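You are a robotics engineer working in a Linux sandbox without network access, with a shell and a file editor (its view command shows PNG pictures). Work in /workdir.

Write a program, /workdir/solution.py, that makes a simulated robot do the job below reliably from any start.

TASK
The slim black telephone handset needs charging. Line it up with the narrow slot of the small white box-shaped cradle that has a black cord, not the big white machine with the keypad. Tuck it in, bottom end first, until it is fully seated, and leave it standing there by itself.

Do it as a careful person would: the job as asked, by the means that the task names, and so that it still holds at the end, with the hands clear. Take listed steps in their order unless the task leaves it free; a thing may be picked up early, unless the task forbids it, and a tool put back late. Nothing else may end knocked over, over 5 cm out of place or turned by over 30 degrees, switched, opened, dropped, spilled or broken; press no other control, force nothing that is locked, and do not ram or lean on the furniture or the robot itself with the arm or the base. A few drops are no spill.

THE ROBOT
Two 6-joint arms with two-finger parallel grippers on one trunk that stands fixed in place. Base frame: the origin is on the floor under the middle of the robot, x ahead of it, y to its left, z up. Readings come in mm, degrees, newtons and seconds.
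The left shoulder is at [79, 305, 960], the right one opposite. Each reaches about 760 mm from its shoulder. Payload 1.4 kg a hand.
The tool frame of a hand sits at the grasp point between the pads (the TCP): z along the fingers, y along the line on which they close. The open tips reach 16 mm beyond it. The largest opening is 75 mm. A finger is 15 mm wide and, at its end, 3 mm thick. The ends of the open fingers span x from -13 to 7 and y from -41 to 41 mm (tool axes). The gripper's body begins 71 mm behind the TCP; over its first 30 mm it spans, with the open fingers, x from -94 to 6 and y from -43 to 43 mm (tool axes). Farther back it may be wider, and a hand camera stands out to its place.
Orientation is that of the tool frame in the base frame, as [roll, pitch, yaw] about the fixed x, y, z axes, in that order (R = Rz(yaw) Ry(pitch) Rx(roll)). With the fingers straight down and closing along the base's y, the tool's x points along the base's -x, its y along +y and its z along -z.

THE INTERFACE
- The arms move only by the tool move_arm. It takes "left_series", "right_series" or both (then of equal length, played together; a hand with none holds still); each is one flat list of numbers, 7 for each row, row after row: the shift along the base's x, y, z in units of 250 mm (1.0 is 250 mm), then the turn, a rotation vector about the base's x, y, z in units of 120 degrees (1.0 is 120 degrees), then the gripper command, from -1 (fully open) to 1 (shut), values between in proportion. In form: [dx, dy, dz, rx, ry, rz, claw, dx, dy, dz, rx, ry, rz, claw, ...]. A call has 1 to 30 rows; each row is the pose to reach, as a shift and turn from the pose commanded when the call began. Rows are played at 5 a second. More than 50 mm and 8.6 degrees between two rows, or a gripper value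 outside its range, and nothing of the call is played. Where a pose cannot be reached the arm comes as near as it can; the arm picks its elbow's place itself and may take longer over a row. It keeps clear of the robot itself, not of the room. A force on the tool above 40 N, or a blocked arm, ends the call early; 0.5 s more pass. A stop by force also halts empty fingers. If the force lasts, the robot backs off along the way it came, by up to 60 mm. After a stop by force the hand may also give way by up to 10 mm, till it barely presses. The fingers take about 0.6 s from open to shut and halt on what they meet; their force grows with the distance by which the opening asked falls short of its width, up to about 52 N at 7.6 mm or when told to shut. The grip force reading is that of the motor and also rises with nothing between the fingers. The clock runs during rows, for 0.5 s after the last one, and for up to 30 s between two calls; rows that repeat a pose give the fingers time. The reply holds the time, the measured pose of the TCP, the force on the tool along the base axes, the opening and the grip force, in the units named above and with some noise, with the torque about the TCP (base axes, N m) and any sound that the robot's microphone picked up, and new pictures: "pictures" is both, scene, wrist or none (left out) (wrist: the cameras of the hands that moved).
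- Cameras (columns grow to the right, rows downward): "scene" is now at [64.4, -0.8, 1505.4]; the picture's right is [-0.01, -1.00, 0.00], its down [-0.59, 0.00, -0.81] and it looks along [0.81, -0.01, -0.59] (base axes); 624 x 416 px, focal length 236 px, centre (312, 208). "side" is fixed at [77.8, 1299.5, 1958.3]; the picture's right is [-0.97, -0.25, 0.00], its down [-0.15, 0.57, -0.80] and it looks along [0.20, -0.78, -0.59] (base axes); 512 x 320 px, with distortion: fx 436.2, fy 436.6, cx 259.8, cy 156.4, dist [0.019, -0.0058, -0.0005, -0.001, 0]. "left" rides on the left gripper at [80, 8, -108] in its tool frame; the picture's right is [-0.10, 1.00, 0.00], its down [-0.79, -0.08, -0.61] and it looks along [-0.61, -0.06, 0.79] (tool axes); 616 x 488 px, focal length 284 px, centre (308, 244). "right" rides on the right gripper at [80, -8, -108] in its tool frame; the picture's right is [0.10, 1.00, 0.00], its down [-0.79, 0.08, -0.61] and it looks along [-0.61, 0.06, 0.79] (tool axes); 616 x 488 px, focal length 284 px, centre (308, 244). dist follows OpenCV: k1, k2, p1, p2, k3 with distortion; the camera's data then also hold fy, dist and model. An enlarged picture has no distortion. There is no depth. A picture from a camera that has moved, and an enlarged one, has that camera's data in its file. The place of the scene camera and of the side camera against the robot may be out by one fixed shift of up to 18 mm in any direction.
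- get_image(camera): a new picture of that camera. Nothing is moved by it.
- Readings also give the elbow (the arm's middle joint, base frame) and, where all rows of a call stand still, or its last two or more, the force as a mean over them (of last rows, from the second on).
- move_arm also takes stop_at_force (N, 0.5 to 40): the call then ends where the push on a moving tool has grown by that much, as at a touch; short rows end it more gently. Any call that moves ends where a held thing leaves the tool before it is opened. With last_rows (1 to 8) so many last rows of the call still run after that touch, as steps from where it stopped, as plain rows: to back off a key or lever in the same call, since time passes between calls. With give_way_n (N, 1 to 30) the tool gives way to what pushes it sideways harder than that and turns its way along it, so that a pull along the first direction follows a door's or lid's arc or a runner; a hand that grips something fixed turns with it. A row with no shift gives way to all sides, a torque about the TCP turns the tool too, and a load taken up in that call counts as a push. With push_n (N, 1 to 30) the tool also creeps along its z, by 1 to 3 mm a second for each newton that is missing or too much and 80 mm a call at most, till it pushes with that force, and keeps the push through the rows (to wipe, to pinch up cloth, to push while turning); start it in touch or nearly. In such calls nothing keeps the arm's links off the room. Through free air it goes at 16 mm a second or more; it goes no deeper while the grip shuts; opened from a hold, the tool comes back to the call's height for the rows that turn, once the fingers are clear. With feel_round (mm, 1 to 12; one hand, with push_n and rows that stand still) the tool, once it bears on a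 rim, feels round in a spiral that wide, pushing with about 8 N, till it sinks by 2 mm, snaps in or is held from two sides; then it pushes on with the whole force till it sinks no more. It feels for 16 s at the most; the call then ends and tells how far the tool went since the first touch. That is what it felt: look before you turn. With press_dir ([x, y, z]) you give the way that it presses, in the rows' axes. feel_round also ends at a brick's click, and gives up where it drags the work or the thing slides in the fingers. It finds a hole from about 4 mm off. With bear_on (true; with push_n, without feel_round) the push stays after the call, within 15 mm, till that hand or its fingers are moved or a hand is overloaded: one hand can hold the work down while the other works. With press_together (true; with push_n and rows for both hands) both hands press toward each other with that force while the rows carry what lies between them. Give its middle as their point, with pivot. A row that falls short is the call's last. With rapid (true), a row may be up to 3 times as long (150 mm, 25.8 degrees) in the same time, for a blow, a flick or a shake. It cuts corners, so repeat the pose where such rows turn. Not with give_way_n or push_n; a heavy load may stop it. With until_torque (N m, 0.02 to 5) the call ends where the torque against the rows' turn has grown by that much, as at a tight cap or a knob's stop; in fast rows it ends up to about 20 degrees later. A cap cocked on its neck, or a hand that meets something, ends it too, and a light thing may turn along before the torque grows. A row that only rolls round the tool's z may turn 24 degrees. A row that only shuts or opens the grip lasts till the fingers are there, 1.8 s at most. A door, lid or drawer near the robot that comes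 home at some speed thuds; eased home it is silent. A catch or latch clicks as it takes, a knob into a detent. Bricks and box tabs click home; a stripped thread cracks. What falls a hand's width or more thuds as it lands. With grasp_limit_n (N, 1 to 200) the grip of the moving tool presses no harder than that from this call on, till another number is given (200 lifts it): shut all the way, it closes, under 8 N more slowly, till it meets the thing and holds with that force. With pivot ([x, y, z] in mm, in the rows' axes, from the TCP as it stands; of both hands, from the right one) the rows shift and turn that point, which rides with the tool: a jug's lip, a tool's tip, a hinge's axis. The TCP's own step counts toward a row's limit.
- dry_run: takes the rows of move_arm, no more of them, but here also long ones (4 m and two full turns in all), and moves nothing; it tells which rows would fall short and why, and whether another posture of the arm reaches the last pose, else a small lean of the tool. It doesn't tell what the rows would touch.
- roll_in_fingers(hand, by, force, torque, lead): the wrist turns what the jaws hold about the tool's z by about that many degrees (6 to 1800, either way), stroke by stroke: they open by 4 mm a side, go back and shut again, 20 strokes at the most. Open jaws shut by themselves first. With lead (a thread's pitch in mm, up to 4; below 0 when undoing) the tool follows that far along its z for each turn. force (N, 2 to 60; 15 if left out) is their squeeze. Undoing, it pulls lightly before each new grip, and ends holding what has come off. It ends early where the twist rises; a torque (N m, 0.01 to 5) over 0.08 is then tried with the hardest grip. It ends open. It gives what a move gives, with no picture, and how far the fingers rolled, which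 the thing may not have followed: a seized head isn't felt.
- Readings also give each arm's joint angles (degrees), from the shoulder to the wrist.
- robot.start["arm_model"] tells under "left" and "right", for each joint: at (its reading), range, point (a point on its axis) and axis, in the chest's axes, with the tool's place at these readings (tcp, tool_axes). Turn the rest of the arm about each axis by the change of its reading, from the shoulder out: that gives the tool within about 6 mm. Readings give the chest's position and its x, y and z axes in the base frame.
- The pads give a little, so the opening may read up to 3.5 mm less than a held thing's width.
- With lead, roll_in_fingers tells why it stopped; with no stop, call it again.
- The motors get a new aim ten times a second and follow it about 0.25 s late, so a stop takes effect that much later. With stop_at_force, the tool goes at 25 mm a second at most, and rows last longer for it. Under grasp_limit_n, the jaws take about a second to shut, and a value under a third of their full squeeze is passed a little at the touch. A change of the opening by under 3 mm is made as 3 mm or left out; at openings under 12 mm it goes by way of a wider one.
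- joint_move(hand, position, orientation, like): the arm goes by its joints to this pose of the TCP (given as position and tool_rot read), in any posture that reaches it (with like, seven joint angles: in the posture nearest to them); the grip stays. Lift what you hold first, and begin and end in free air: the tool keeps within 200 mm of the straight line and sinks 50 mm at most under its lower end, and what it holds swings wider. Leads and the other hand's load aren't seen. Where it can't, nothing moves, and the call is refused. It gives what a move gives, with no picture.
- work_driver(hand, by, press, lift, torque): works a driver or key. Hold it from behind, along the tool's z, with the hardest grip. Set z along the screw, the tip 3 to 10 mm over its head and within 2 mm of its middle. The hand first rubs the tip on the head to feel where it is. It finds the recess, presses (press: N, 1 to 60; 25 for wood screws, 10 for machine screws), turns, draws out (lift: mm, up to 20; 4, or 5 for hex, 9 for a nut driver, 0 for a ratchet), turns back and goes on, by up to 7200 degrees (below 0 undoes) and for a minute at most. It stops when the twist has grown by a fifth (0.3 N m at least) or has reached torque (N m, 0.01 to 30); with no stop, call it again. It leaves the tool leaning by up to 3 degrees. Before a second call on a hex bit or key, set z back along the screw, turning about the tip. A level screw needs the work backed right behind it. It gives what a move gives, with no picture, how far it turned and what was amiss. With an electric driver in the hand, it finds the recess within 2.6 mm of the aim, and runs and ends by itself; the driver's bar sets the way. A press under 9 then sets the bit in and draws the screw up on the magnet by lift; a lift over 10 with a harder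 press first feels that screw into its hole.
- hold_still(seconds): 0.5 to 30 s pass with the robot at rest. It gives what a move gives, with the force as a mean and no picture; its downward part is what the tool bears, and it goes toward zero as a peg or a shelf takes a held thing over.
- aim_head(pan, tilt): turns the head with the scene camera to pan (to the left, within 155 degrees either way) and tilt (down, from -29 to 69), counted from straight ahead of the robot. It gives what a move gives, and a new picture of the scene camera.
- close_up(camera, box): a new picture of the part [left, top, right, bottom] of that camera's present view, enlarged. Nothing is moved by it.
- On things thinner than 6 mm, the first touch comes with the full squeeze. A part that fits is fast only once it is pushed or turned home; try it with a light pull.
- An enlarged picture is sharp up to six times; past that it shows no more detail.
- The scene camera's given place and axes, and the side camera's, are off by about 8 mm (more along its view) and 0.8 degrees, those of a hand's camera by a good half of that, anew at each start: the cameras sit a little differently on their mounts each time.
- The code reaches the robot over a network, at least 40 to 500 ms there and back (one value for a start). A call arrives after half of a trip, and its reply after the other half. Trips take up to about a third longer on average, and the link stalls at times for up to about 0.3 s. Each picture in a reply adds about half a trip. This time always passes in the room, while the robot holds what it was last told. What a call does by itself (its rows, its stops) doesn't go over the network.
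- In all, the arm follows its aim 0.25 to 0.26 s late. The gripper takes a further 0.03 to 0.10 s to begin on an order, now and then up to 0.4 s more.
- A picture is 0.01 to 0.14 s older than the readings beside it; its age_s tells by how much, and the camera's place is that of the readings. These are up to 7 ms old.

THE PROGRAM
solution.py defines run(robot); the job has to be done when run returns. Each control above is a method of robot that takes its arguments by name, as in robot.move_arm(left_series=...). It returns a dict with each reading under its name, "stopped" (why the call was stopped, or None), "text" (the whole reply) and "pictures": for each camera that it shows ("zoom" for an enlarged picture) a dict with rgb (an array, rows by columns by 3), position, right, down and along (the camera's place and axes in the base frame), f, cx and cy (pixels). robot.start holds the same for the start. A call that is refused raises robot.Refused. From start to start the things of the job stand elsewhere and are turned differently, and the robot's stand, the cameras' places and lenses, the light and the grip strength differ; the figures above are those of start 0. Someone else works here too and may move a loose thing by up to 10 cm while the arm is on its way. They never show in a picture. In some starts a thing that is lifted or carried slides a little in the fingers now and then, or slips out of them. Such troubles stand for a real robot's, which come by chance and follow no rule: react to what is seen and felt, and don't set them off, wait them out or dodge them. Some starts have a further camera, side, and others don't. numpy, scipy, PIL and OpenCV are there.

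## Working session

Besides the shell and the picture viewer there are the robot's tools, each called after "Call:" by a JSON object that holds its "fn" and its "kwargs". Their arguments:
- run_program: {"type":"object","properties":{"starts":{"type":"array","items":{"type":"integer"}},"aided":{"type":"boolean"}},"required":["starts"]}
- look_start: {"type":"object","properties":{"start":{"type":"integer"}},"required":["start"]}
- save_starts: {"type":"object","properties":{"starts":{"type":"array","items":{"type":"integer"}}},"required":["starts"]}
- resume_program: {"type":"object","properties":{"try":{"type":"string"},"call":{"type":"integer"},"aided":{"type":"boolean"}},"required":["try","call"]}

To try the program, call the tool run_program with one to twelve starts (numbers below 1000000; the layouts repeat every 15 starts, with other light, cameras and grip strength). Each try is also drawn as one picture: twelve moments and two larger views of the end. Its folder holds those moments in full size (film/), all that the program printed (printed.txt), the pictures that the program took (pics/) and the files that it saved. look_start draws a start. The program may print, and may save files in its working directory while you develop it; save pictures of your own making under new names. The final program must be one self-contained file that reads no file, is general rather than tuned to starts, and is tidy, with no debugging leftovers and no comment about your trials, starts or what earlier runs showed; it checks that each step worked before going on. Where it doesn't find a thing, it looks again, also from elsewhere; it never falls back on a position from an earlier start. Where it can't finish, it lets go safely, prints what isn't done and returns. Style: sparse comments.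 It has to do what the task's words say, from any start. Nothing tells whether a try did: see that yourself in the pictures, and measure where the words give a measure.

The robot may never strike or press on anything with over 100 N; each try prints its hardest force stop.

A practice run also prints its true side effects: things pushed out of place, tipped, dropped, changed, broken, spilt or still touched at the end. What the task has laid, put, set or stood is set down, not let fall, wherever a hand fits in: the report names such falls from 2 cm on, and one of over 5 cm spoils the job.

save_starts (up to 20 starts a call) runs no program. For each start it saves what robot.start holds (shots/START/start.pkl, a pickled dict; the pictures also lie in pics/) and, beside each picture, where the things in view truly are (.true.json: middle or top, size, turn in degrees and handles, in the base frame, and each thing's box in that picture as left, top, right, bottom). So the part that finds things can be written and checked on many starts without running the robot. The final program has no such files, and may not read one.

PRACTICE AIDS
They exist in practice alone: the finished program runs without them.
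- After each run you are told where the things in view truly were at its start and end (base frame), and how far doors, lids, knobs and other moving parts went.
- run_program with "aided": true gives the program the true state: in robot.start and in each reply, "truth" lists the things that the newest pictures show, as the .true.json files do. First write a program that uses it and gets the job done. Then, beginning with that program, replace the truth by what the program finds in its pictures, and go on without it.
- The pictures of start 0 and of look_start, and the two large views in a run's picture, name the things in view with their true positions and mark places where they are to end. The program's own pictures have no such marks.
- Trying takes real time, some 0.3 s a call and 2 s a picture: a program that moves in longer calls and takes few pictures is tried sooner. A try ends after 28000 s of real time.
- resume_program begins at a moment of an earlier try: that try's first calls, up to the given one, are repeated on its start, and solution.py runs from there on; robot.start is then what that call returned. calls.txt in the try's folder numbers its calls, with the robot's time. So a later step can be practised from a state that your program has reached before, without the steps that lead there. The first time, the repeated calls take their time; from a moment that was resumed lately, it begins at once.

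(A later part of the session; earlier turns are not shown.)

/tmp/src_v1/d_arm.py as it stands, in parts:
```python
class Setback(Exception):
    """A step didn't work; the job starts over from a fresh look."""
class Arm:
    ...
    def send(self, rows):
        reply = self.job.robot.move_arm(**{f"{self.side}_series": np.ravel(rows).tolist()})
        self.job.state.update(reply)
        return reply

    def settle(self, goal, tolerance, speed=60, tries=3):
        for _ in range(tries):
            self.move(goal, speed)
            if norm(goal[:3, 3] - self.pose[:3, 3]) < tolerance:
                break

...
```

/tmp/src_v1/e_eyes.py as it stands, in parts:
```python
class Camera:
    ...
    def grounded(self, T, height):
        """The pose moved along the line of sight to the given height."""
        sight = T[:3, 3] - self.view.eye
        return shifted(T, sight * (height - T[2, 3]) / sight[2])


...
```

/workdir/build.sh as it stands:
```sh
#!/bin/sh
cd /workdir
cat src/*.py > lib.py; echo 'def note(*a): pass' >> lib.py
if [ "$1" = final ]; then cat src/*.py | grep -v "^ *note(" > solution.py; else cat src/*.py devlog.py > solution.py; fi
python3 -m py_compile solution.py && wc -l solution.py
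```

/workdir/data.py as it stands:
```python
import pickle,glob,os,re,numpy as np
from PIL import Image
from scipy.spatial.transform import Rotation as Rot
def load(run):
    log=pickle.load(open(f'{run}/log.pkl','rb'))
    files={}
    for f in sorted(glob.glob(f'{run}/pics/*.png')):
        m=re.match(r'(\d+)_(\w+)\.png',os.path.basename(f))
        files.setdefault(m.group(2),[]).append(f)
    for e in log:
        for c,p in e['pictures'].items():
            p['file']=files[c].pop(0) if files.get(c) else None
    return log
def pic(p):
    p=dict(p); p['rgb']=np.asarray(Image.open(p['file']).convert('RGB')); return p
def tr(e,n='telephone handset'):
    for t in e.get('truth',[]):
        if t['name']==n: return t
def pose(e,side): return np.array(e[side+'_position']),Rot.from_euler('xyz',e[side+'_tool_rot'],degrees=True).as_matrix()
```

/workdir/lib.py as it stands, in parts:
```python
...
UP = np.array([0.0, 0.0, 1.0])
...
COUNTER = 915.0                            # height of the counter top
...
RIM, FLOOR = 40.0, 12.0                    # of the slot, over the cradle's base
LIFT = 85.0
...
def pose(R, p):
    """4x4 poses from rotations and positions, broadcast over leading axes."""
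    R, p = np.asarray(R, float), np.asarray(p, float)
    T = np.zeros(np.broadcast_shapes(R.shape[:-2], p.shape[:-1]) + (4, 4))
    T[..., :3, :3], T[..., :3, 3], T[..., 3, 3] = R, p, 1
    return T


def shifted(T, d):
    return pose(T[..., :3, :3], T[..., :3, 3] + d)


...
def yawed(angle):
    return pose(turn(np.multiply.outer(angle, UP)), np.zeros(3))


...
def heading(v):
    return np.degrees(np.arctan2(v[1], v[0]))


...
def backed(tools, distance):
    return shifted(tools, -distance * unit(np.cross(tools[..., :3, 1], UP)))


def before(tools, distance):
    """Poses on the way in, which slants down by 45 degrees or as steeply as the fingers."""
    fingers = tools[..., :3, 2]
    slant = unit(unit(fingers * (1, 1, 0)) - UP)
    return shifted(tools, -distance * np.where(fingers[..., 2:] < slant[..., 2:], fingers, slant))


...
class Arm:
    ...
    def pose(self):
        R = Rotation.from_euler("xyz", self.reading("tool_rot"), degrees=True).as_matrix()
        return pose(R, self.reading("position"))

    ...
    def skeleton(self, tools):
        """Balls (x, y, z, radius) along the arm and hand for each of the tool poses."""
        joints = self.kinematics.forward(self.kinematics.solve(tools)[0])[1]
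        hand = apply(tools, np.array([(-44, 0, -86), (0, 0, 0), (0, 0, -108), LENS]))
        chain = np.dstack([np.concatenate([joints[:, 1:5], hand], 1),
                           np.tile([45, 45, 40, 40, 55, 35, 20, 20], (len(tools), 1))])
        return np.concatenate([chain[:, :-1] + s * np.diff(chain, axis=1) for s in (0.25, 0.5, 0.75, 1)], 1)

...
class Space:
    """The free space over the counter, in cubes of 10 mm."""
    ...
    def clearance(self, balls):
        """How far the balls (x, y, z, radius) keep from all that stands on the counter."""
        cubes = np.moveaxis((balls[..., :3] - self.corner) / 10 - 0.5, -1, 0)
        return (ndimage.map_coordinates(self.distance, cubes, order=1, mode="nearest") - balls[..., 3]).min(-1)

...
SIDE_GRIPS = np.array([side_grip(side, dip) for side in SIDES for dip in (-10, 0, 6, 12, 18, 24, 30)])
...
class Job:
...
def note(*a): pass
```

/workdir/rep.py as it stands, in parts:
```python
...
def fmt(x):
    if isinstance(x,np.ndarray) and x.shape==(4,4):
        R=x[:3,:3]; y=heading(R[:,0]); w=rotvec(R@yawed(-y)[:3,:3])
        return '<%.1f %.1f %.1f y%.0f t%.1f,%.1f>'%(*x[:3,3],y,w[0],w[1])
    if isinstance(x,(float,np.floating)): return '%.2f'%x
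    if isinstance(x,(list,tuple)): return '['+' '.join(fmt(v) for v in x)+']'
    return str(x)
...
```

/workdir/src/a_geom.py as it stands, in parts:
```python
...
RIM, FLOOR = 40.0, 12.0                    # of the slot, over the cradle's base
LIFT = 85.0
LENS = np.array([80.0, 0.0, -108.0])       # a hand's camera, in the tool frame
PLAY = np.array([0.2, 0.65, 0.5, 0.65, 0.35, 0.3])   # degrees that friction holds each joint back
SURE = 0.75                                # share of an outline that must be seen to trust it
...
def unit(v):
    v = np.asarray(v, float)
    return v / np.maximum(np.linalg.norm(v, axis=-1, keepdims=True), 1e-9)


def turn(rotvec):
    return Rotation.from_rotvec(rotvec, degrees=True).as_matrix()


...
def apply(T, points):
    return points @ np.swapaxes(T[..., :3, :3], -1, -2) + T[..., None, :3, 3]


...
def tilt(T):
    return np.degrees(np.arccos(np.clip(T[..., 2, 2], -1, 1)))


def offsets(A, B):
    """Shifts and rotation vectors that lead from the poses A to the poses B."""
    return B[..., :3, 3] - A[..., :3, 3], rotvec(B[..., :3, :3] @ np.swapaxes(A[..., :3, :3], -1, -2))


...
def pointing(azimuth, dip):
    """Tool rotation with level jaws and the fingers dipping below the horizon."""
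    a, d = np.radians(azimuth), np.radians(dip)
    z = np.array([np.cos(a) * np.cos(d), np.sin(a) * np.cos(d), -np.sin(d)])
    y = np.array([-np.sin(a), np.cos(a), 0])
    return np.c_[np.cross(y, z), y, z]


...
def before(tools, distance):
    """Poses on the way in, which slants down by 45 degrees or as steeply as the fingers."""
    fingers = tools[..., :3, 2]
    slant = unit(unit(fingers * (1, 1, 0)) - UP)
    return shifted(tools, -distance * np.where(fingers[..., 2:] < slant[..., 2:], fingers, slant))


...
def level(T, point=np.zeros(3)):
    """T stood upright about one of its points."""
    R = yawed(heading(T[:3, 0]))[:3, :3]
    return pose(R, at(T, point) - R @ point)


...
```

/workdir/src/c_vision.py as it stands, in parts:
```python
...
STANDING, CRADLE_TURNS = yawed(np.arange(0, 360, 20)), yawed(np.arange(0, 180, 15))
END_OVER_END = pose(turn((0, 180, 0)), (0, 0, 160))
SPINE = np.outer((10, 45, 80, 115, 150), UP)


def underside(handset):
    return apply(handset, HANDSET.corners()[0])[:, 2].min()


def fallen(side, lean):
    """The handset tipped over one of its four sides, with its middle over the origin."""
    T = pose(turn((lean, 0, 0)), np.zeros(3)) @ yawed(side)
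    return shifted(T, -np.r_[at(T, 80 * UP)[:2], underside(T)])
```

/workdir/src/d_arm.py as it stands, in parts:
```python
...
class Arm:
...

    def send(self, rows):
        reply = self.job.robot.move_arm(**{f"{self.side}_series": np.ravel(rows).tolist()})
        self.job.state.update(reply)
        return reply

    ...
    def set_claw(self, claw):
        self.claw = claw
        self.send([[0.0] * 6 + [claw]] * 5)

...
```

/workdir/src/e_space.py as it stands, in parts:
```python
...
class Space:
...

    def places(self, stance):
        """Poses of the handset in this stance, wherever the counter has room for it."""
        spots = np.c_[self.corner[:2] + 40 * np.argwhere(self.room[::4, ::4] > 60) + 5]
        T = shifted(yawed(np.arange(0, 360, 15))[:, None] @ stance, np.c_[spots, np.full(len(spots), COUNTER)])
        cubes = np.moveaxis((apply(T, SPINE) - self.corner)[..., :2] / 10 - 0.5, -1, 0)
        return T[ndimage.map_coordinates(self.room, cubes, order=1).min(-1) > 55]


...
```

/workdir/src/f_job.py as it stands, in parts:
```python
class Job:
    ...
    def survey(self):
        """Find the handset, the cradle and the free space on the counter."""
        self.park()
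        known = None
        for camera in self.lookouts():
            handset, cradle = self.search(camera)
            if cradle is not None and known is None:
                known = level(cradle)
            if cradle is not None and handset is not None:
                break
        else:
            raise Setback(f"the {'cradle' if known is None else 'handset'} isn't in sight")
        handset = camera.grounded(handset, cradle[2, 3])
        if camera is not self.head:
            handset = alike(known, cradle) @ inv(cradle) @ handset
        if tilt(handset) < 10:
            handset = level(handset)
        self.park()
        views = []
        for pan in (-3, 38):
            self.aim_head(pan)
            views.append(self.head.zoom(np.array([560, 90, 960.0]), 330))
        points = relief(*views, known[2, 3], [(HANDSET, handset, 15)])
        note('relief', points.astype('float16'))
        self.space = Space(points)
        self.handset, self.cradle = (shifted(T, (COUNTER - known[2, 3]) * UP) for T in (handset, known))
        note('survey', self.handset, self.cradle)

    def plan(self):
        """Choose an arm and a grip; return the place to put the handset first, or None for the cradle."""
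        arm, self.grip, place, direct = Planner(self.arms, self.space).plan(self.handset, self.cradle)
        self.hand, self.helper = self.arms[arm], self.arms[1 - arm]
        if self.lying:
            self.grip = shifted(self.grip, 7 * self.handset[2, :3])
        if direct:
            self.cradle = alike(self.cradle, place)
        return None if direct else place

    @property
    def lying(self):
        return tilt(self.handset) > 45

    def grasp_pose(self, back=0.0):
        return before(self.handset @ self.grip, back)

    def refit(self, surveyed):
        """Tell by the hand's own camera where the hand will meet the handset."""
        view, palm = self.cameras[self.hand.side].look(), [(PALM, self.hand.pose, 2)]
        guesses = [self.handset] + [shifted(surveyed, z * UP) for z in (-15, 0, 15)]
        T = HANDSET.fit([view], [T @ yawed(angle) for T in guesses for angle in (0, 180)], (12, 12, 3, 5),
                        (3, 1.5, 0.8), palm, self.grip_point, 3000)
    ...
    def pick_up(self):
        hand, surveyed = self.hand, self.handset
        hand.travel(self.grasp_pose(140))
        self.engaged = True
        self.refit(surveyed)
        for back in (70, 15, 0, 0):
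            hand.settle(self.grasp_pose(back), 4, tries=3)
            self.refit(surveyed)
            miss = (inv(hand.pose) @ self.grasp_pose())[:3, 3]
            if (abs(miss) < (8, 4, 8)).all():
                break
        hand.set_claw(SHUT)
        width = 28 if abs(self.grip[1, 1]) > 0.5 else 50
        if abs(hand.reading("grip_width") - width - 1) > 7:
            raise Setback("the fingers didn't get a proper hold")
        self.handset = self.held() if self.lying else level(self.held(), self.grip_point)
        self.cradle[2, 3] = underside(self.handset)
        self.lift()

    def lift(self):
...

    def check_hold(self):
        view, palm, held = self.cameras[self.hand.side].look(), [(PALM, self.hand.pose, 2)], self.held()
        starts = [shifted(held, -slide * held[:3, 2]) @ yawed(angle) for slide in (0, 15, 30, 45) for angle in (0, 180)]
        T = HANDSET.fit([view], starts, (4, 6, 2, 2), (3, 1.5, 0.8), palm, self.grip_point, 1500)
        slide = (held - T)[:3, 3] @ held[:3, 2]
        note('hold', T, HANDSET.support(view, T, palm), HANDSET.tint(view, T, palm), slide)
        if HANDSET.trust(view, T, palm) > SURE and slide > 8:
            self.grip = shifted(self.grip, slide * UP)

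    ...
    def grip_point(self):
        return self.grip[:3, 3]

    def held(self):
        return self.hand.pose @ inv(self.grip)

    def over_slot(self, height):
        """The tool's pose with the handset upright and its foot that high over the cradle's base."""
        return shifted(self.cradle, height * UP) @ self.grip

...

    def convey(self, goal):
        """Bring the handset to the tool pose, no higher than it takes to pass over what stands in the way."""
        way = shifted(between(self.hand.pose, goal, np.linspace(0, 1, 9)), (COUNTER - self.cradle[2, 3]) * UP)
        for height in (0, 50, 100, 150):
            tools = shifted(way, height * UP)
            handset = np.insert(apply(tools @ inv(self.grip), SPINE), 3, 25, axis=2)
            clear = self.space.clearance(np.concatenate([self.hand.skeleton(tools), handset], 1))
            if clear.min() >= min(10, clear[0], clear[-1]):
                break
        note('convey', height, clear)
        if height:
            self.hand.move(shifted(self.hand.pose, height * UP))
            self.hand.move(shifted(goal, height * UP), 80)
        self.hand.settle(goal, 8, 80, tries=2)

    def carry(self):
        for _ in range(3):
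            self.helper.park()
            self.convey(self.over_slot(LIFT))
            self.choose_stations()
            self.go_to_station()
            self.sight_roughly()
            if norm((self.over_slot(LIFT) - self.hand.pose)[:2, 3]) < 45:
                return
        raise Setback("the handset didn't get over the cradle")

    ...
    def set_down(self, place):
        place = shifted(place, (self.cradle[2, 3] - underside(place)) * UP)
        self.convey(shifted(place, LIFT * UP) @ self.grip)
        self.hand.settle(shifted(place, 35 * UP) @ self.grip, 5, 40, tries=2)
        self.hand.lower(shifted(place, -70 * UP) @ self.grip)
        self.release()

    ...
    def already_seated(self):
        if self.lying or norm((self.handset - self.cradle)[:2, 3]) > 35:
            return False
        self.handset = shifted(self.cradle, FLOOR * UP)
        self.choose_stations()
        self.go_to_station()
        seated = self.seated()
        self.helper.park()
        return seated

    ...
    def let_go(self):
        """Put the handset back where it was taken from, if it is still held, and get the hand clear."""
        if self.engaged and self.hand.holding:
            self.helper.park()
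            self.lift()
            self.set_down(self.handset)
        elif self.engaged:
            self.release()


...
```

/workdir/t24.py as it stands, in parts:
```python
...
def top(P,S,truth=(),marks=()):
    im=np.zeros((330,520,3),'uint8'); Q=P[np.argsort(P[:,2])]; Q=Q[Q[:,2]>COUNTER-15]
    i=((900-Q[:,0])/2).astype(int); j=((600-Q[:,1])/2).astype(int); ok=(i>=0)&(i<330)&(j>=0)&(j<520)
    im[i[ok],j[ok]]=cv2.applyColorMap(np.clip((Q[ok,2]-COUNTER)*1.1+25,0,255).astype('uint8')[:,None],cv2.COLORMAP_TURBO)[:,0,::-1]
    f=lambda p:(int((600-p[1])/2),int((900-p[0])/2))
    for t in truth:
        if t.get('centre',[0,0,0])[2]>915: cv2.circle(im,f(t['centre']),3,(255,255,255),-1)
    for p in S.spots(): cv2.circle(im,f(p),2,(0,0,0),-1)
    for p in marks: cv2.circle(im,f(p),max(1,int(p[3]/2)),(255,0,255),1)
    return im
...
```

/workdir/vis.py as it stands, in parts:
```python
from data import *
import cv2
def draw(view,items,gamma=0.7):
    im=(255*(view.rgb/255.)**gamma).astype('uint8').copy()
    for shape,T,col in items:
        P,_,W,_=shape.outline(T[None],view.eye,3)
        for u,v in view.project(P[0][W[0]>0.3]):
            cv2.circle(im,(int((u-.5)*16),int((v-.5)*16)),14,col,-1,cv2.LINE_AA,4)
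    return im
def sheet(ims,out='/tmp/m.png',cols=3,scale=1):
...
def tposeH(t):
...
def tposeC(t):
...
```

View /tmp/m.png

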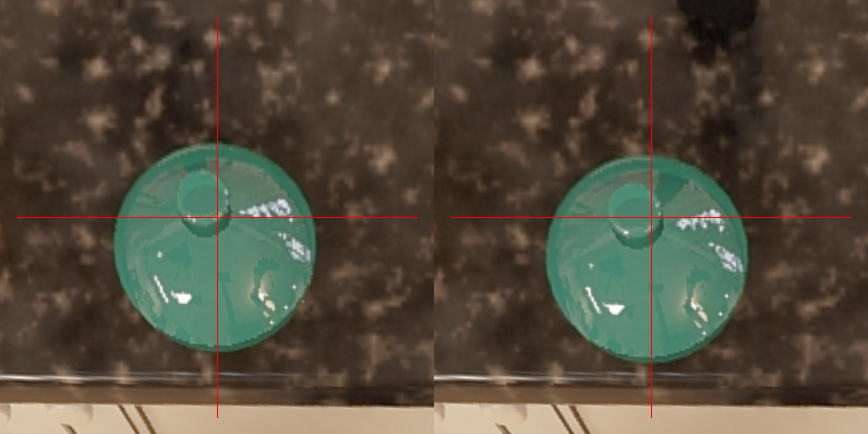

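```bash
cd /workdir && sed -i 's/    for p in S.spots(): cv2.circle(im,f(p),2,(0,0,0),-1)/    for p in S.corner[:2]+40*np.argwhere(S.room[::4,::4]>60)+5: cv2.circle(im,f(p),2,(0,0,0),-1)/' t24.py && cat > t37.py <<'E'
from t24 import *
ims=[]
for k in (206,202,200,201,203,204):
    run=f'runs/016_start{k}'; N=pickle.load(open(run+'/notes.pkl','rb')); L=load(run)
    P=[n for n in N if n[1]=='relief'][0][2].astype(float); S=Space(P); sv=[n for n in N if n[1]=='survey'][0]
    d=sv[3][:2,3]+(-160,210); m=norm(P[:,:2]-d,axis=1)<70
    print(k,np.percentile(P[m,2]-COUNTER,[50,75,90,97,99.5]))
    marks=()
    if k==206:
        arm=Arm(type('J',(),{'state':L[0]}),'right'); arm.job.state=L[38]; marks=arm.skeleton(arm.pose[None])[0]; print(S.clearance(marks)); print(marks[[7,15,23,31]] if len(marks)>31 else marks)
    ims.append(top(P,S,(),marks))
sheet(ims,cols=3,scale=.95)
E
python3 t37.py
```

```text
206 [ 2.  7. 19. 53. 57.]
18.026568638896435
[[ 102.4 -250.6 1008.5   45. ]
 [ 230.8 -100.8 1145.6   43.8]
 [ 366.    57.  1127.4   40. ]
 [ 423.4   96.2 1133.3   43.8]
 [ 497.    70.9 1085.9   50. ]
 [ 530.2   62.3 1049.6   31.2]
 [ 450.6   83.9 1037.1   20. ]
 [ 131.6 -216.5 1056.9   45. ]
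 [ 271.4  -53.3 1137.6   42.5]
 [ 379.1   72.3 1133.2   40. ]
 [ 441.3   89.5 1121.8   47.5]
 [ 516.7   65.7 1073.    45. ]
 [ 504.3   69.3 1052.1   27.5]
 [ 448.9   84.5 1017.2   20. ]
 [ 160.8 -182.4 1105.2   45. ]
 [ 312.1   -5.8 1129.6   41.2]
 [ 392.3   87.6 1139.    40. ]
 [ 459.3   82.8 1110.3   51.2]
 [ 536.5   60.6 1060.    40. ]
 [ 478.3   76.2 1054.5   23.8]
 [ 447.1   85.2  997.3   20. ]
 [ 190.1 -148.3 1153.5   45. ]
 [ 352.8   41.7 1121.6   40. ]
 [ 405.4  102.9 1144.8   40. ]
 [ 477.3   76.  1098.8   55. ]
 [ 556.2   55.4 1047.1   35. ]
 [ 452.3   83.2 1057.    20. ]
 [ 445.4   85.9  977.4   20. ]]
202 [ 4.  10.  22.9 48.  51.5]
200 [ 3.  13.  22.  47.  56.2]
201 [ 2.   6.  29.  47.  49.5]
203 [ 2.   7.  27.5 48.5 51. ]
204 [ 2.   7.  21.5 47.  54.5]
```

View /tmp/m.png

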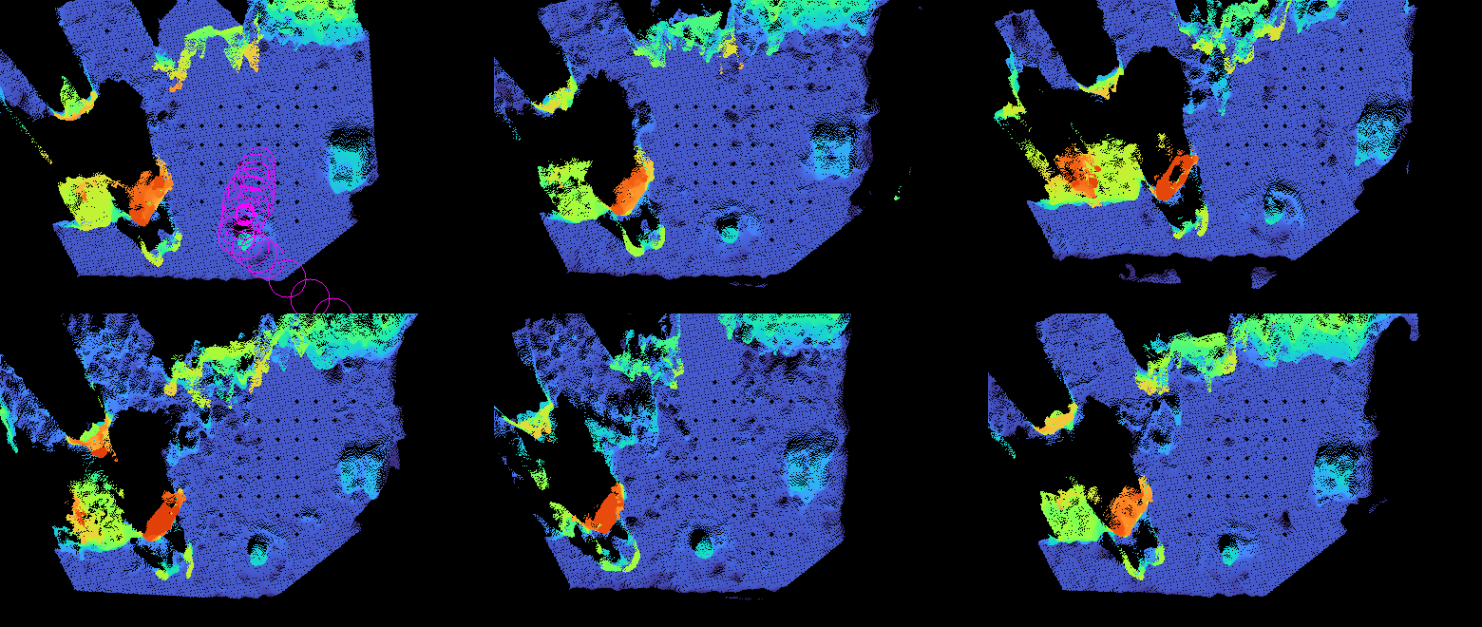

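```bash
cd /workdir && cat > t38.py <<'E'
from rep import *
import os
def setup(run,k=0):
    N=pickle.load(open(run+'/notes.pkl','rb')); L=load(run)
    P=[n for n in N if n[1]=='relief'][k][2].astype(float); sv=[n for n in N if n[1]=='survey'][k]
    class R: start=L[0]
    job=Job(R); job.space=Space(P); job.handset,job.cradle=sv[2],sv[3]; return job
if __name__=='__main__':
  for run in sys.argv[1:]:
    job=setup('runs/'+run); print(run,'layout',int(run.split('start')[1])%15,fmt(job.handset),fmt(job.cradle))
    places=np.r_[job.handset[None],shifted(job.cradle,FLOOR*UP)@yawed(np.array([0,180]))]
    for arm in job.arms:
        tools=places[:,None]@SIDE_GRIPS
        probes=[tools,backed(tools,-20),backed(tools,25),shifted(tools,(LIFT+10)*UP)]
        room=np.min([arm.room(p) for p in probes],0)
        cl=np.min([job.space.clearance(arm.skeleton(before(tools.reshape(-1,4,4),b))).reshape(room.shape) for b in (0,70,140)],0)
        for s in range(4):
            sl=slice(7*s,7*s+7)
            if room[0,sl].max()>0:
                k=1+np.argmax(np.minimum(room,cl)[1:,sl].max(1))
                f=lambda a:' '.join('%3d'%v for v in np.clip(a,-9,99))
                print('  ',arm.side[0],'TW'[s%2],'az%4.0f'%heading(tools[0,7*s,:3,2]),'pick',f(room[0,sl]),'|',f(cl[0,sl]),' put',f(room[k,sl]),'|',f(cl[k,sl]))
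E
python3 t38.py 016_start20{0..9} 016_start21{0,1} 015_start10{7,8,9}
```

```text
016_start200 layout 5 <704.3 -163.9 913.6 y168 t0.0,0.0> <602.0 -211.1 915.0 y-1 t0.0,0.0>
   r T az -12 pick  32  37  26  15  -5  -9  -9 |  10  18  23  24  29  39  50  put  23  44  53  57  58  47  33 |  33  51  62  58  52  52  52
016_start201 layout 6 <540.2 -7.6 914.0 y39 t0.0,0.0> <545.0 -153.6 915.0 y0 t0.0,0.0>
   l W az -51 pick  21  42  55  57  52  40  25 |   6  40  47  46  47  54  63  put  14  -8  -9  -9  -9  -9  -9 |  35  55  61  47  53  54  54
   r T az  39 pick  21  41  53  58  57  47  33 |  61  67  72  75  79  86  94  put  20  40  45  49  54  58  47 |  48  68  72  59  54  54  54
016_start202 layout 7 <544.9 159.8 913.7 y87 t0.0,0.0> <561.9 -108.1 915.0 y-0 t0.0,0.0>
   l W az  -3 pick  17  37  42  45  50  57  52 |  42  36  37  35  36  42  50  put  17  -5  -9  -9  -9  -9  -9 |  40  59  70  60  54  54  54
   r T az  87 pick  21  -2  -9  -9  -9  -9  -9 |  70  70  70  70  70  70  70  put  21  44  51  52  54  46  33 |  45  64  72  60  54  54  54
   r W az  -3 pick  16  -6  -9  -9  -9  -9  -9 |  42  36  37  35  36  42  50  put  -9  -9  -9  -9  -9  -9  -9 |  12  54  58  57  54  54  54
016_start203 layout 8 <625.0 126.7 913.7 y-13 t0.0,0.0> <559.4 -52.6 915.0 y-0 t0.0,0.0>
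   l T az -13 pick  23  43  54  57  49  36  18 |  46  57  60  56  60  69  73  put  27  34  35  27   8  -9  -9 |  23  45  57  58  52  52  52
016_start204 layout 9 <544.5 -36.4 914.0 y-2 t0.0,0.0> <546.8 -121.5 915.0 y0 t0.0,0.0>
   l T az  -2 pick  22  36  36  38  33  14  -8 |  68  79  78  67  62  62  62  put  28  22   0  -9  -9  -9  -9 |  46  63  61  49  43  43  43
   l W az -92 pick  10   7   9  -5  -9  -9  -9 |  -2  60  64  58  56  59  62  put  19   0  -9  -9  -9  -9  -9 |  39  60  61  49  43  43  43
   r T az  -2 pick  18  38  39  41  43  39  24 |  68  79  78  67  62  62  62  put  20  43  49  53  55  53  41 |  46  63  61  49  43  43  43
   r W az  88 pick  -4   3   5   9  -8  -9  -9 |  -9  -9  -2   0   9  22  35  put  -9  -9  -9  -9  -9  -9  -9 |  32  52  61  49  43  43  43
016_start205 layout 10 <624.4 63.7 913.9 y49 t0.0,0.0> <606.5 -216.6 915.0 y180 t0.0,0.0>
   l W az -41 pick  25  46  52  45  35  18  -7 |  -9  -7  -1  -2   1   3   2  put  -9  -9  -9  -9  -9  -9  -9 |  29  45  54  60  54  54  54
   r T az  49 pick  33  36  25  13  -7  -9  -9 |  49  43  44  41  44  52  63  put  23  44  54  57  57  46  32 |  26  48  60  60  54  54  54
016_start206 layout 11 <595.9 135.9 913.9 y134 t0.0,0.0> <550.2 -128.2 915.0 y-1 t0.0,0.0>
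   l T az -46 pick  19  41  41  43  45  37  20 |  -9  -9  -9  -9  -9  -9  -9  put  29  17  -3  -9  -9  -9  -9 |  19  40  51  50  44  44  44
   l W az  44 pick  -5   2   4  -3  -9  -9  -9 |  17  82  85  82  82  84  83  put  19  -5  -9  -9  -9  -9  -9 |  40  59  62  50  44  44  44
   r W az  44 pick  35  30  16   0  -9  -9  -9 |  80  82  85  82  82  84  83  put  -9  -9  -9  -9  -9  -9  -9 |  30  51  62  50  44  44  44
016_start207 layout 12 <451.8 -68.3 913.7 y76 t0.0,0.0> <564.1 -104.9 915.0 y0 t0.0,0.0>
   l T az-104 pick  -8   1   4   8  -4  -9  -9 |  15  55  55  52  52  56  63  put  31  24   3  -8  -9  -9  -9 |  99  99  99  99  99  99  99
   l W az -14 pick  17  39  40  41  43  45  32 |  99  99  99  99  99  99  99  put  17  -4  -9  -9  -9  -9  -9 |  58  99  99  97  99  99  99
   r T az  76 pick   0  14  15  19  23  27  30 |  99  99  99  99  99  99  99  put  22  44  51  52  54  45  32 |  99  99  99  99  99  99  99
   r W az -14 pick   0  15  17  20  24  28  32 |  99  99  99  99  99  99  99  put  -9  -9  -9  -9  -9  -9  -9 |  99  99  99  99  99  99  99
016_start208 layout 13 <583.9 53.1 914.0 y-139 t0.0,0.0> <550.4 -182.9 915.0 y-1 t0.0,0.0>
   l W az -49 pick  22  44  49  50  46  33  13 |  -9   6   9  10  10  12  12  put  -9  -9  -9  -9  -9  -9  -9 |  37  48  57  61  55  55  55
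   r T az  41 pick  28  47  48  41  30   8  -9 |  80  77  76  74  75  81  88  put  21  39  44  48  53  59  48 |  25  46  58  61  55  55  55
016_start209 layout 14 <574.0 82.4 914.3 y30 t0.0,0.0> <539.2 -162.8 915.0 y-0 t0.0,0.0>
   l T az  30 pick   8  10  12  15  10  -9  -9 |  15  55  53  49  48  54  62  put  19  -5  -9  -9  -9  -9  -9 |  19  40  52  57  52  52  52
   l W az -60 pick  18  30  31  33  35  28   5 |  -9  -9  -9  -9  -9  -9  -9  put  12  -9  -9  -9  -9  -9  -9 |  38  59  68  51  52  52  52
   r T az  30 pick  29  48  44  37  25   0  -9 |  49  55  53  49  48  54  62  put  20  38  43  47  52  59  48 |  19  40  52  57  52  52  52
016_start210 layout 0 <511.8 -67.5 913.7 y-137 t0.0,0.0> <587.4 -155.2 915.0 y1 t0.0,0.0>
   l W az -47 pick  23  42  54  59  51  39  23 |   7   6   0  -4  -5   6  19  put  -9  -9  -9  -9  -9  -9  -9 |  19  31  41  47  52  52  52
   r T az  43 pick  17  39  43  47  52  59  51 |  96  99  99  94  91  91  91  put  23  44  54  58  57  46  32 |  43  62  70  58  52  52  52
016_start211 layout 1 <579.6 -81.8 913.8 y-49 t0.0,0.0> <556.8 -150.1 915.0 y135 t0.0,0.0>
   l T az -49 pick  29  48  41  33  20  -5  -9 |  82  82  81  70  65  65  65  put  35  37  26  14  -6  -9  -9 |  36  57  69  64  58  58  58
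   r W az  41 pick  21  42  54  56  54  43  28 |  -9   9  21  24  32  46  58  put  19  40  41  42  44  47  35 |  42  61  72  64  58  58  58
015_start107 layout 2 <609.9 124.7 915.0 y-21 t0.0,0.0> <542.4 -51.8 915.0 y0 t0.0,0.0>
   l T az -21 pick  22  42  54  61  53  42  26 |  42  61  64  61  63  67  73  put  25  32  33  33  18  -6  -9 |  39  54  52  40  34  34  34
   r W az  69 pick  21  -3  -9  -9  -9  -9  -9 |  -9   0   5   6   8  13  20  put  -9   0   2  -5  -9  -9  -9 |  -9  -4   5   7   2  -7  -9
015_start108 layout 3 <634.1 -29.0 915.0 y-105 t0.0,0.0> <551.5 -227.6 915.0 y179 t0.0,0.0>
   l W az -15 pick  32  41  31  22   0  -9  -9 |  33  63  64  63  63  63  63  put  -9  -9  -9  -9  -9  -9  -9 |  -9  -9  -9  -9  -9  -9  -9
   r W az -15 pick  28  28  19   0  -9  -9  -9 |  39  64  64  63  63  63  63  put  -9  -9  -9  -9  -9  -9  -9 |  19  19  19  19  19  19  19
   r T az  75 pick  19  17  -4  -9  -9  -9  -9 |  -9  -9  -9  -9  -9  -9  -9  put  21  36  41  45  50  57  50 |   4  17  19  19  19  19  19
015_start109 layout 4 <551.8 -22.9 915.0 y-142 t0.0,0.0> <546.7 -166.1 915.0 y0 t0.0,0.0>
   l W az -52 pick  23  44  56  54  45  31  10 |   0  37  44  42  46  51  53  put   3  -9  -9  -9  -9  -9  -9 |  32  47  45  44  42  42  42
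   r T az  38 pick  21  42  53  59  56  45  32 |  -9  -5  -5  -4   0   3   3  put  21  39  44  48  53  59  48 |  -9  -9  -9  -9  -9  -9  -9
```

```bash
cd /workdir && cat > t37.py <<'E'
from t24 import *
ims=[]
for r in sys.argv[1:]:
    run='runs/'+r; N=pickle.load(open(run+'/notes.pkl','rb')); L=load(run)
    P=[n for n in N if n[1]=='relief'][0][2].astype(float); S=Space(P)
    im=top(P,S); cv2.putText(im,r,(5,20),0,.6,(255,255,255),2); ims.append(im)
sheet(ims,cols=3,scale=.95)
E
python3 t37.py 016_start20{5,7,8,9} 016_start21{0,1}
```

```text
(no output)
```

View /tmp/m.png

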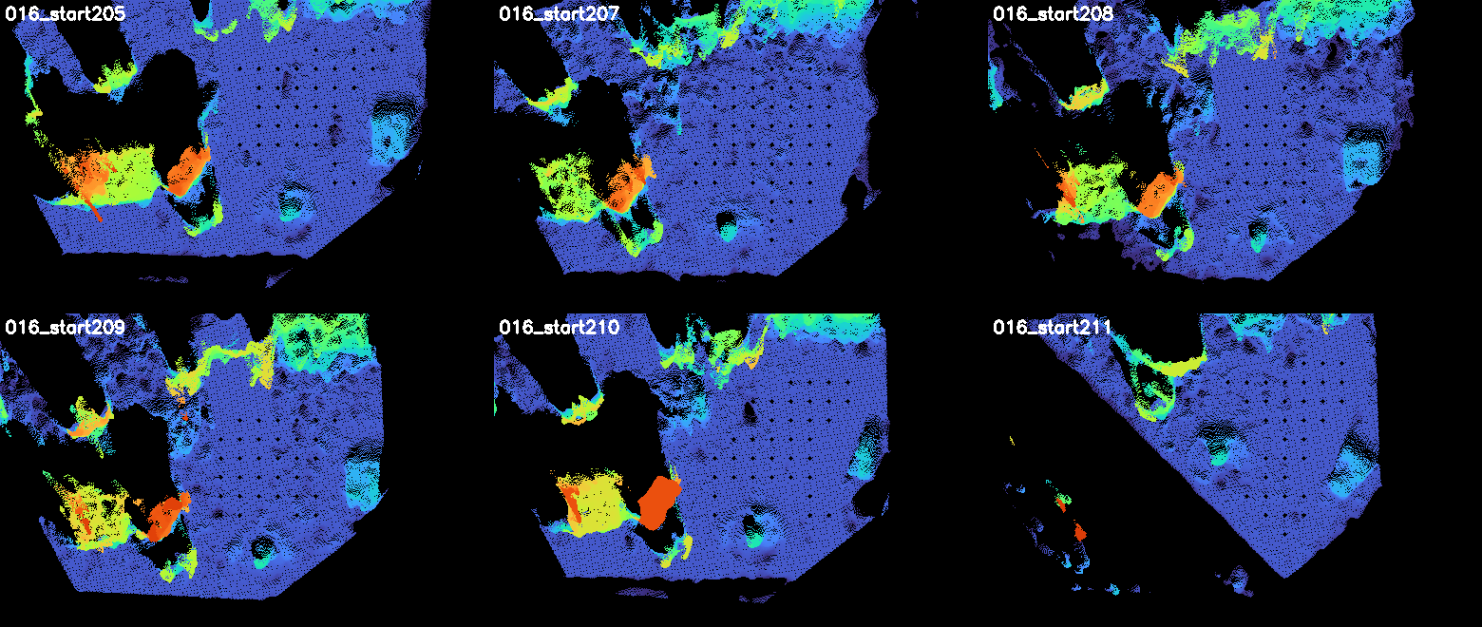

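```bash
cd /workdir && mkdir -p old && cp -r src old/src_v2 && python3 - <<'E'
import re
def sub(path,a,b,n=1):
    s=open(path).read(); assert s.count(a)>=1,(path,a); open(path,'w').write(s.replace(a,b) if n==0 else s.replace(a,b,n))
s=open('src/e_space.py').read()
i=s.index('    def places(self, stance):')
s=s[:i]+'''    def places(self):
        """Poses of the standing handset, wherever the counter has ample room for it."""
        spots = self.corner + 10 * np.insert(4 * np.argwhere(self.room[::4, ::4] > 90), 2, 1, axis=1) + 5
        return shifted(yawed(np.arange(0, 360, 15))[:, None], spots).reshape(-1, 4, 4)


def side_grip(side, dip):
    """A hold on the standing handset, as near to its middle as the camera under the hand allows."""
    R = pointing(side, dip)
    return pose(R, np.clip(62 - (R @ LENS)[2], 105, 135) * UP)


GRIPS = np.array([side_grip(side, dip) for side in (0, 90, 180, 270) for dip in range(-6, 31, 6)])
BY_FACES = abs(GRIPS[:, 1, 1]) > 0.5


class Planner:
    """Chooses arm and grip, and a place to put the handset first if no one grip serves from here to the cradle."""

    def __init__(self, arms, space):
        self.arms, self.space = arms, space

    def ease(self, places, margin=0):
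        """The degrees or millimetres to spare for each arm, place and grip."""
        tools = places[:, None] @ GRIPS
        probes = [tools, backed(tools, -20), backed(tools, 25), shifted(tools, (LIFT + 10) * UP)]
        table = np.full((2,) + tools.shape[:2], 25.0)
        for row, arm in zip(table, self.arms):
            for probe in probes:
                row[row > 0] = np.minimum(row[row > 0], arm.room(probe[row > 0]))
            for back in (0, 70, 140):
                balls = arm.skeleton(before(tools[row > 0], back))
                row[row > 0] = np.minimum(row[row > 0], self.space.clearance(balls) - margin)
        return table

    def plan(self, handset, cradle):
        """The arm's index, the grip, where the handset goes next, and whether that is the cradle."""
        places = shifted(cradle, FLOOR * UP) @ yawed(np.array([0, 180]))
        pick, put = self.ease(handset[None]), self.ease(places)
        if (np.minimum(pick, put) * BY_FACES).max() <= 3:
            halfway = self.space.places()
            places, put = np.r_[places, halfway], np.concatenate([put, self.ease(halfway, 25)], 1)
        direct, (shift, twist) = np.arange(len(places)) < 2, offsets(handset, places)
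        comfort = (25 * BY_FACES - 35 * GRIPS[:, 2, 2] - 0.1 * GRIPS[:, 2, 3]
                   - (~direct * (0.04 * norm(shift, axis=1) + 0.05 * norm(twist, axis=1)))[:, None])
        for enough, allowed in ((3, BY_FACES), (6, True), (0.5, True)):
            worth = np.where(direct, 25.0, 0)
            for _ in range(3):
                onward = np.minimum(put, worth[:, None]) * allowed
                ease = np.minimum(pick, onward)
                if ease.max() > enough:
                    merit = np.where(ease > enough, ease + worth[:, None] + comfort, -np.inf)
                    arm, place, grip = np.unravel_index(np.argmax(merit), merit.shape)
                    note('plan', arm, _, places[place], inv(GRIPS[grip])[:3, 3], (handset @ GRIPS)[grip, :3, 2], ease[arm, place, grip], worth[place])
                    return arm, GRIPS[grip], places[place], direct[place]
                worth = np.maximum(worth, np.minimum(put, onward.max(1, keepdims=True)).max((0, 2)))
        raise Setback("no arm can take the handset to the cradle")
'''
open('src/e_space.py','w').write(s)

s=open('src/c_vision.py').read()
s=s.replace("END_OVER_END = pose(turn((0, 180, 0)), (0, 0, 160))\n","")
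s=s[:s.index("\n\ndef fallen")]
s=s.replace("SPINE = np.outer((10, 45, 80, 115, 150), UP)\n","SPINE = np.outer((10, 45, 80, 115, 150), UP)\nCRADLE_TOP = np.mgrid[-40:41:3, -34:35:3, RIM:RIM + 1].reshape(3, -1).T\n")
open('src/c_vision.py','w').write(s)

sub('src/a_geom.py',"LIFT = 85.0\n","LIFT = 85.0\nSQUEEZE = 18                               # newtons\n")
sub('src/a_geom.py','''    """Poses on the way in, which slants down by 45 degrees or as steeply as the fingers."""
    fingers = tools[..., :3, 2]
    slant = unit(unit(fingers * (1, 1, 0)) - UP)
    return shifted(tools, -distance * np.where(fingers[..., 2:] < slant[..., 2:], fingers, slant))
''','''    """Poses on the way in, which slants down by 45 degrees."""
    return shifted(backed(tools, 0.7 * distance), 0.7 * distance * UP)
''')
sub('src/d_arm.py','''    def send(self, rows):
        reply = self.job.robot.move_arm(**{f"{self.side}_series": np.ravel(rows).tolist()})''','''    def send(self, rows, **options):
        reply = self.job.robot.move_arm(**{f"{self.side}_series": np.ravel(rows).tolist()}, **options)''')
sub('src/d_arm.py',"self.send([[0.0] * 6 + [claw]] * 5)","self.send([[0.0] * 6 + [claw]] * 7, grasp_limit_n=SQUEEZE)")

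J='src/f_job.py'
sub(J,'''        if tilt(handset) < 10:
            handset = level(handset)
''','''        handset = level(handset)
''')
sub(J,'''        self.space = Space(points)
        self.handset, self.cradle = (shifted(T, (COUNTER - known[2, 3]) * UP) for T in (handset, known))
''','''        self.handset, self.cradle = (shifted(T, (COUNTER - known[2, 3]) * UP) for T in (handset, known))
        self.space = Space(np.r_[points, apply(self.cradle, CRADLE_TOP)])
''')
sub(J,'''        if self.lying:
            self.grip = shifted(self.grip, 7 * self.handset[2, :3])
''','')
sub(J,'''    @property
    def lying(self):
        return tilt(self.handset) > 45

''','')
s=open(J).read()
a=s.index("        self.handset = self.held() if self.lying"); b=s.index("    def check_hold")
s=s[:a]+'''        self.handset = level(self.held(), self.grip_point)
        self.cradle[2, 3] = self.handset[2, 3]
        self.lift()
        if self.grip_point[2] > 145:
            raise Setback("the handset slid down to the fingertips")

    def lift(self):
        """Raise the handset's foot well over the cradle's rim."""
        missing = LIFT - (self.held() - self.cradle)[2, 3]
        if missing > 20:
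            self.hand.settle(shifted(self.hand.pose, missing * UP), 12, tries=2)
            self.check_hold()

'''+s[b:]
open(J,'w').write(s)
sub(J,'''    def convey(self, goal):
        """Bring the handset to the tool pose, no higher than it takes to pass over what stands in the way."""
''','''    def convey(self, place):
        """Bring the handset over the place, passing over whatever stands in the way."""
        self.lift()
        goal = shifted(place, LIFT * UP) @ self.grip
''')
sub(J,'''        self.hand.settle(goal, 8, 80, tries=2)
''','''        self.hand.settle(goal, 8, 80, tries=2)
        self.check_hold()
''')
sub(J,"self.convey(self.over_slot(LIFT))","self.convey(self.cradle)")
sub(J,'''        place = shifted(place, (self.cradle[2, 3] - underside(place)) * UP)
        self.convey(shifted(place, LIFT * UP) @ self.grip)
''','''        place = shifted(place, (self.cradle - place)[2, 3] * UP)
        if norm((self.held() - place)[:2, 3]) > 20 or (self.held()[:3, 0] @ place[:3, 0]) < 0.98:
            self.convey(place)
''')
sub(J,"if self.lying or norm(","if norm(")
sub(J,'''            self.lift()
            self.set_down(self.handset)''','''            self.set_down(self.handset)''')
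E
./build.sh && grep -n "lying\|underside\|fallen" src/*.py; cat > t39.py <<'E'
from t38 import *
import time
lib.note=lambda *a: print('   ',' '.join(fmt(x) for x in a),end='')
for run in sys.argv[1:]:
    job=setup('runs/'+run); print(run,int(run.split('start')[1])%15,end=''); t=time.time()
    try: job.plan()
    except Setback as e: print(e,end='')
    print(' %.1fs'%(time.time()-t))
E
python3 t39.py 016_start20{0..9} 016_start21{0,1} 015_start107
```

```text
1084 solution.py
src/c_vision.py:231:def underside(handset):
src/e_eyes.py:47:        return shifted(T, sight * (height - underside(T)) / sight[2])
016_start200 5    plan 1 0 <602.0 -211.1 927.0 y179 t0.0,0.0> [129.6  -0.   13.6] [ 1.  -0.2 -0.1] 22.17 25.00 0.2s
016_start201 6    plan 1 0 <545.0 -153.6 927.0 y0 t0.0,0.0> [90.9  0.  52.5] [ 0.7  0.6 -0.5] 25.00 25.00 0.3s
016_start202 7    plan 1 0 <561.9 -108.1 927.0 y-0 t0.0,0.0> [134.3   0.  -14.1] [0.  1.  0.1] 15.70 25.00 0.2s
016_start203 8    plan 0 0 <559.4 -52.6 927.0 y-0 t0.0,0.0> [115.2   0.   24.5] [ 1.  -0.2 -0.2] 25.00 25.00 0.2s
016_start204 9    plan 1 0 <546.8 -121.5 927.0 y0 t0.0,0.0> [90.9  0.  52.5] [ 0.9 -0.  -0.5] 25.00 25.00 0.2s
016_start205 10    plan 1 0 <606.5 -216.6 927.0 y-0 t0.0,0.0> [129.6   0.   13.6] [ 0.7  0.7 -0.1] 25.00 25.00 0.1s
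016_start206 11    plan 1 1 <595.0 55.0 915.0 y135 t0.0,0.0> [129.6  -0.   13.6] [ 0.7  0.7 -0.1] 16.80 16.80 3.0s
016_start207 12    plan 1 0 <564.1 -104.9 927.0 y0 t0.0,0.0> [90.9  0.  52.5] [ 0.2  0.8 -0.5] 25.00 25.00 0.3s
016_start208 13    plan 1 0 <550.4 -182.9 927.0 y179 t0.0,0.0> [99.9  0.  32.4] [ 0.7  0.6 -0.3] 25.00 25.00 0.2s
016_start209 14    plan 1 0 <539.2 -162.8 927.0 y-0 t0.0,0.0> [99.9  0.  32.4] [ 0.8  0.5 -0.3] 25.00 25.00 0.2s
016_start210 0    plan 1 0 <587.4 -155.2 927.0 y-179 t0.0,0.0> [90.9 -0.  52.5] [ 0.6  0.6 -0.5] 25.00 25.00 0.1s
016_start211 1    plan 0 0 <556.8 -150.1 927.0 y-45 t0.0,0.0> [129.6   0.   13.6] [ 0.7 -0.7 -0.1] 25.00 25.00 0.2s
015_start107 2    plan 0 0 <542.4 -51.8 927.0 y0 t0.0,0.0> [99.9  0.  32.4] [ 0.9 -0.3 -0.3] 23.87 25.00 0.2s
```

```bash
cd /workdir && python3 - <<'E'
s=open('src/c_vision.py').read()
s=s[:s.index("\n\ndef underside")]
open('src/c_vision.py','w').write(s)
s=open('src/e_eyes.py').read()
s=s.replace("(height - underside(T))","(height - T[2, 3])")
open('src/e_eyes.py','w').write(s)
E
./build.sh; tail -5 src/c_vision.py; python3 -m pyflakes solution.py 2>/dev/null | head
```

```text
1080 solution.py
HAND = Shape(((-8, 0, -4), (34, 50, 40), 0, 0), ((-30, 0, -46), (78, 60, 50), 0, 0), ((-44, 0, -86), (100, 90, 36), 0, 0),
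             ((-44, 0, -140), (70, 70, 80), 0, 0), ((45, 0, -112), (100, 34, 30), 0, 0))
STANDING, CRADLE_TURNS = yawed(np.arange(0, 360, 20)), yawed(np.arange(0, 180, 15))
SPINE = np.outer((10, 45, 80, 115, 150), UP)
CRADLE_TOP = np.mgrid[-40:41:3, -34:35:3, RIM:RIM + 1].reshape(3, -1).T
```

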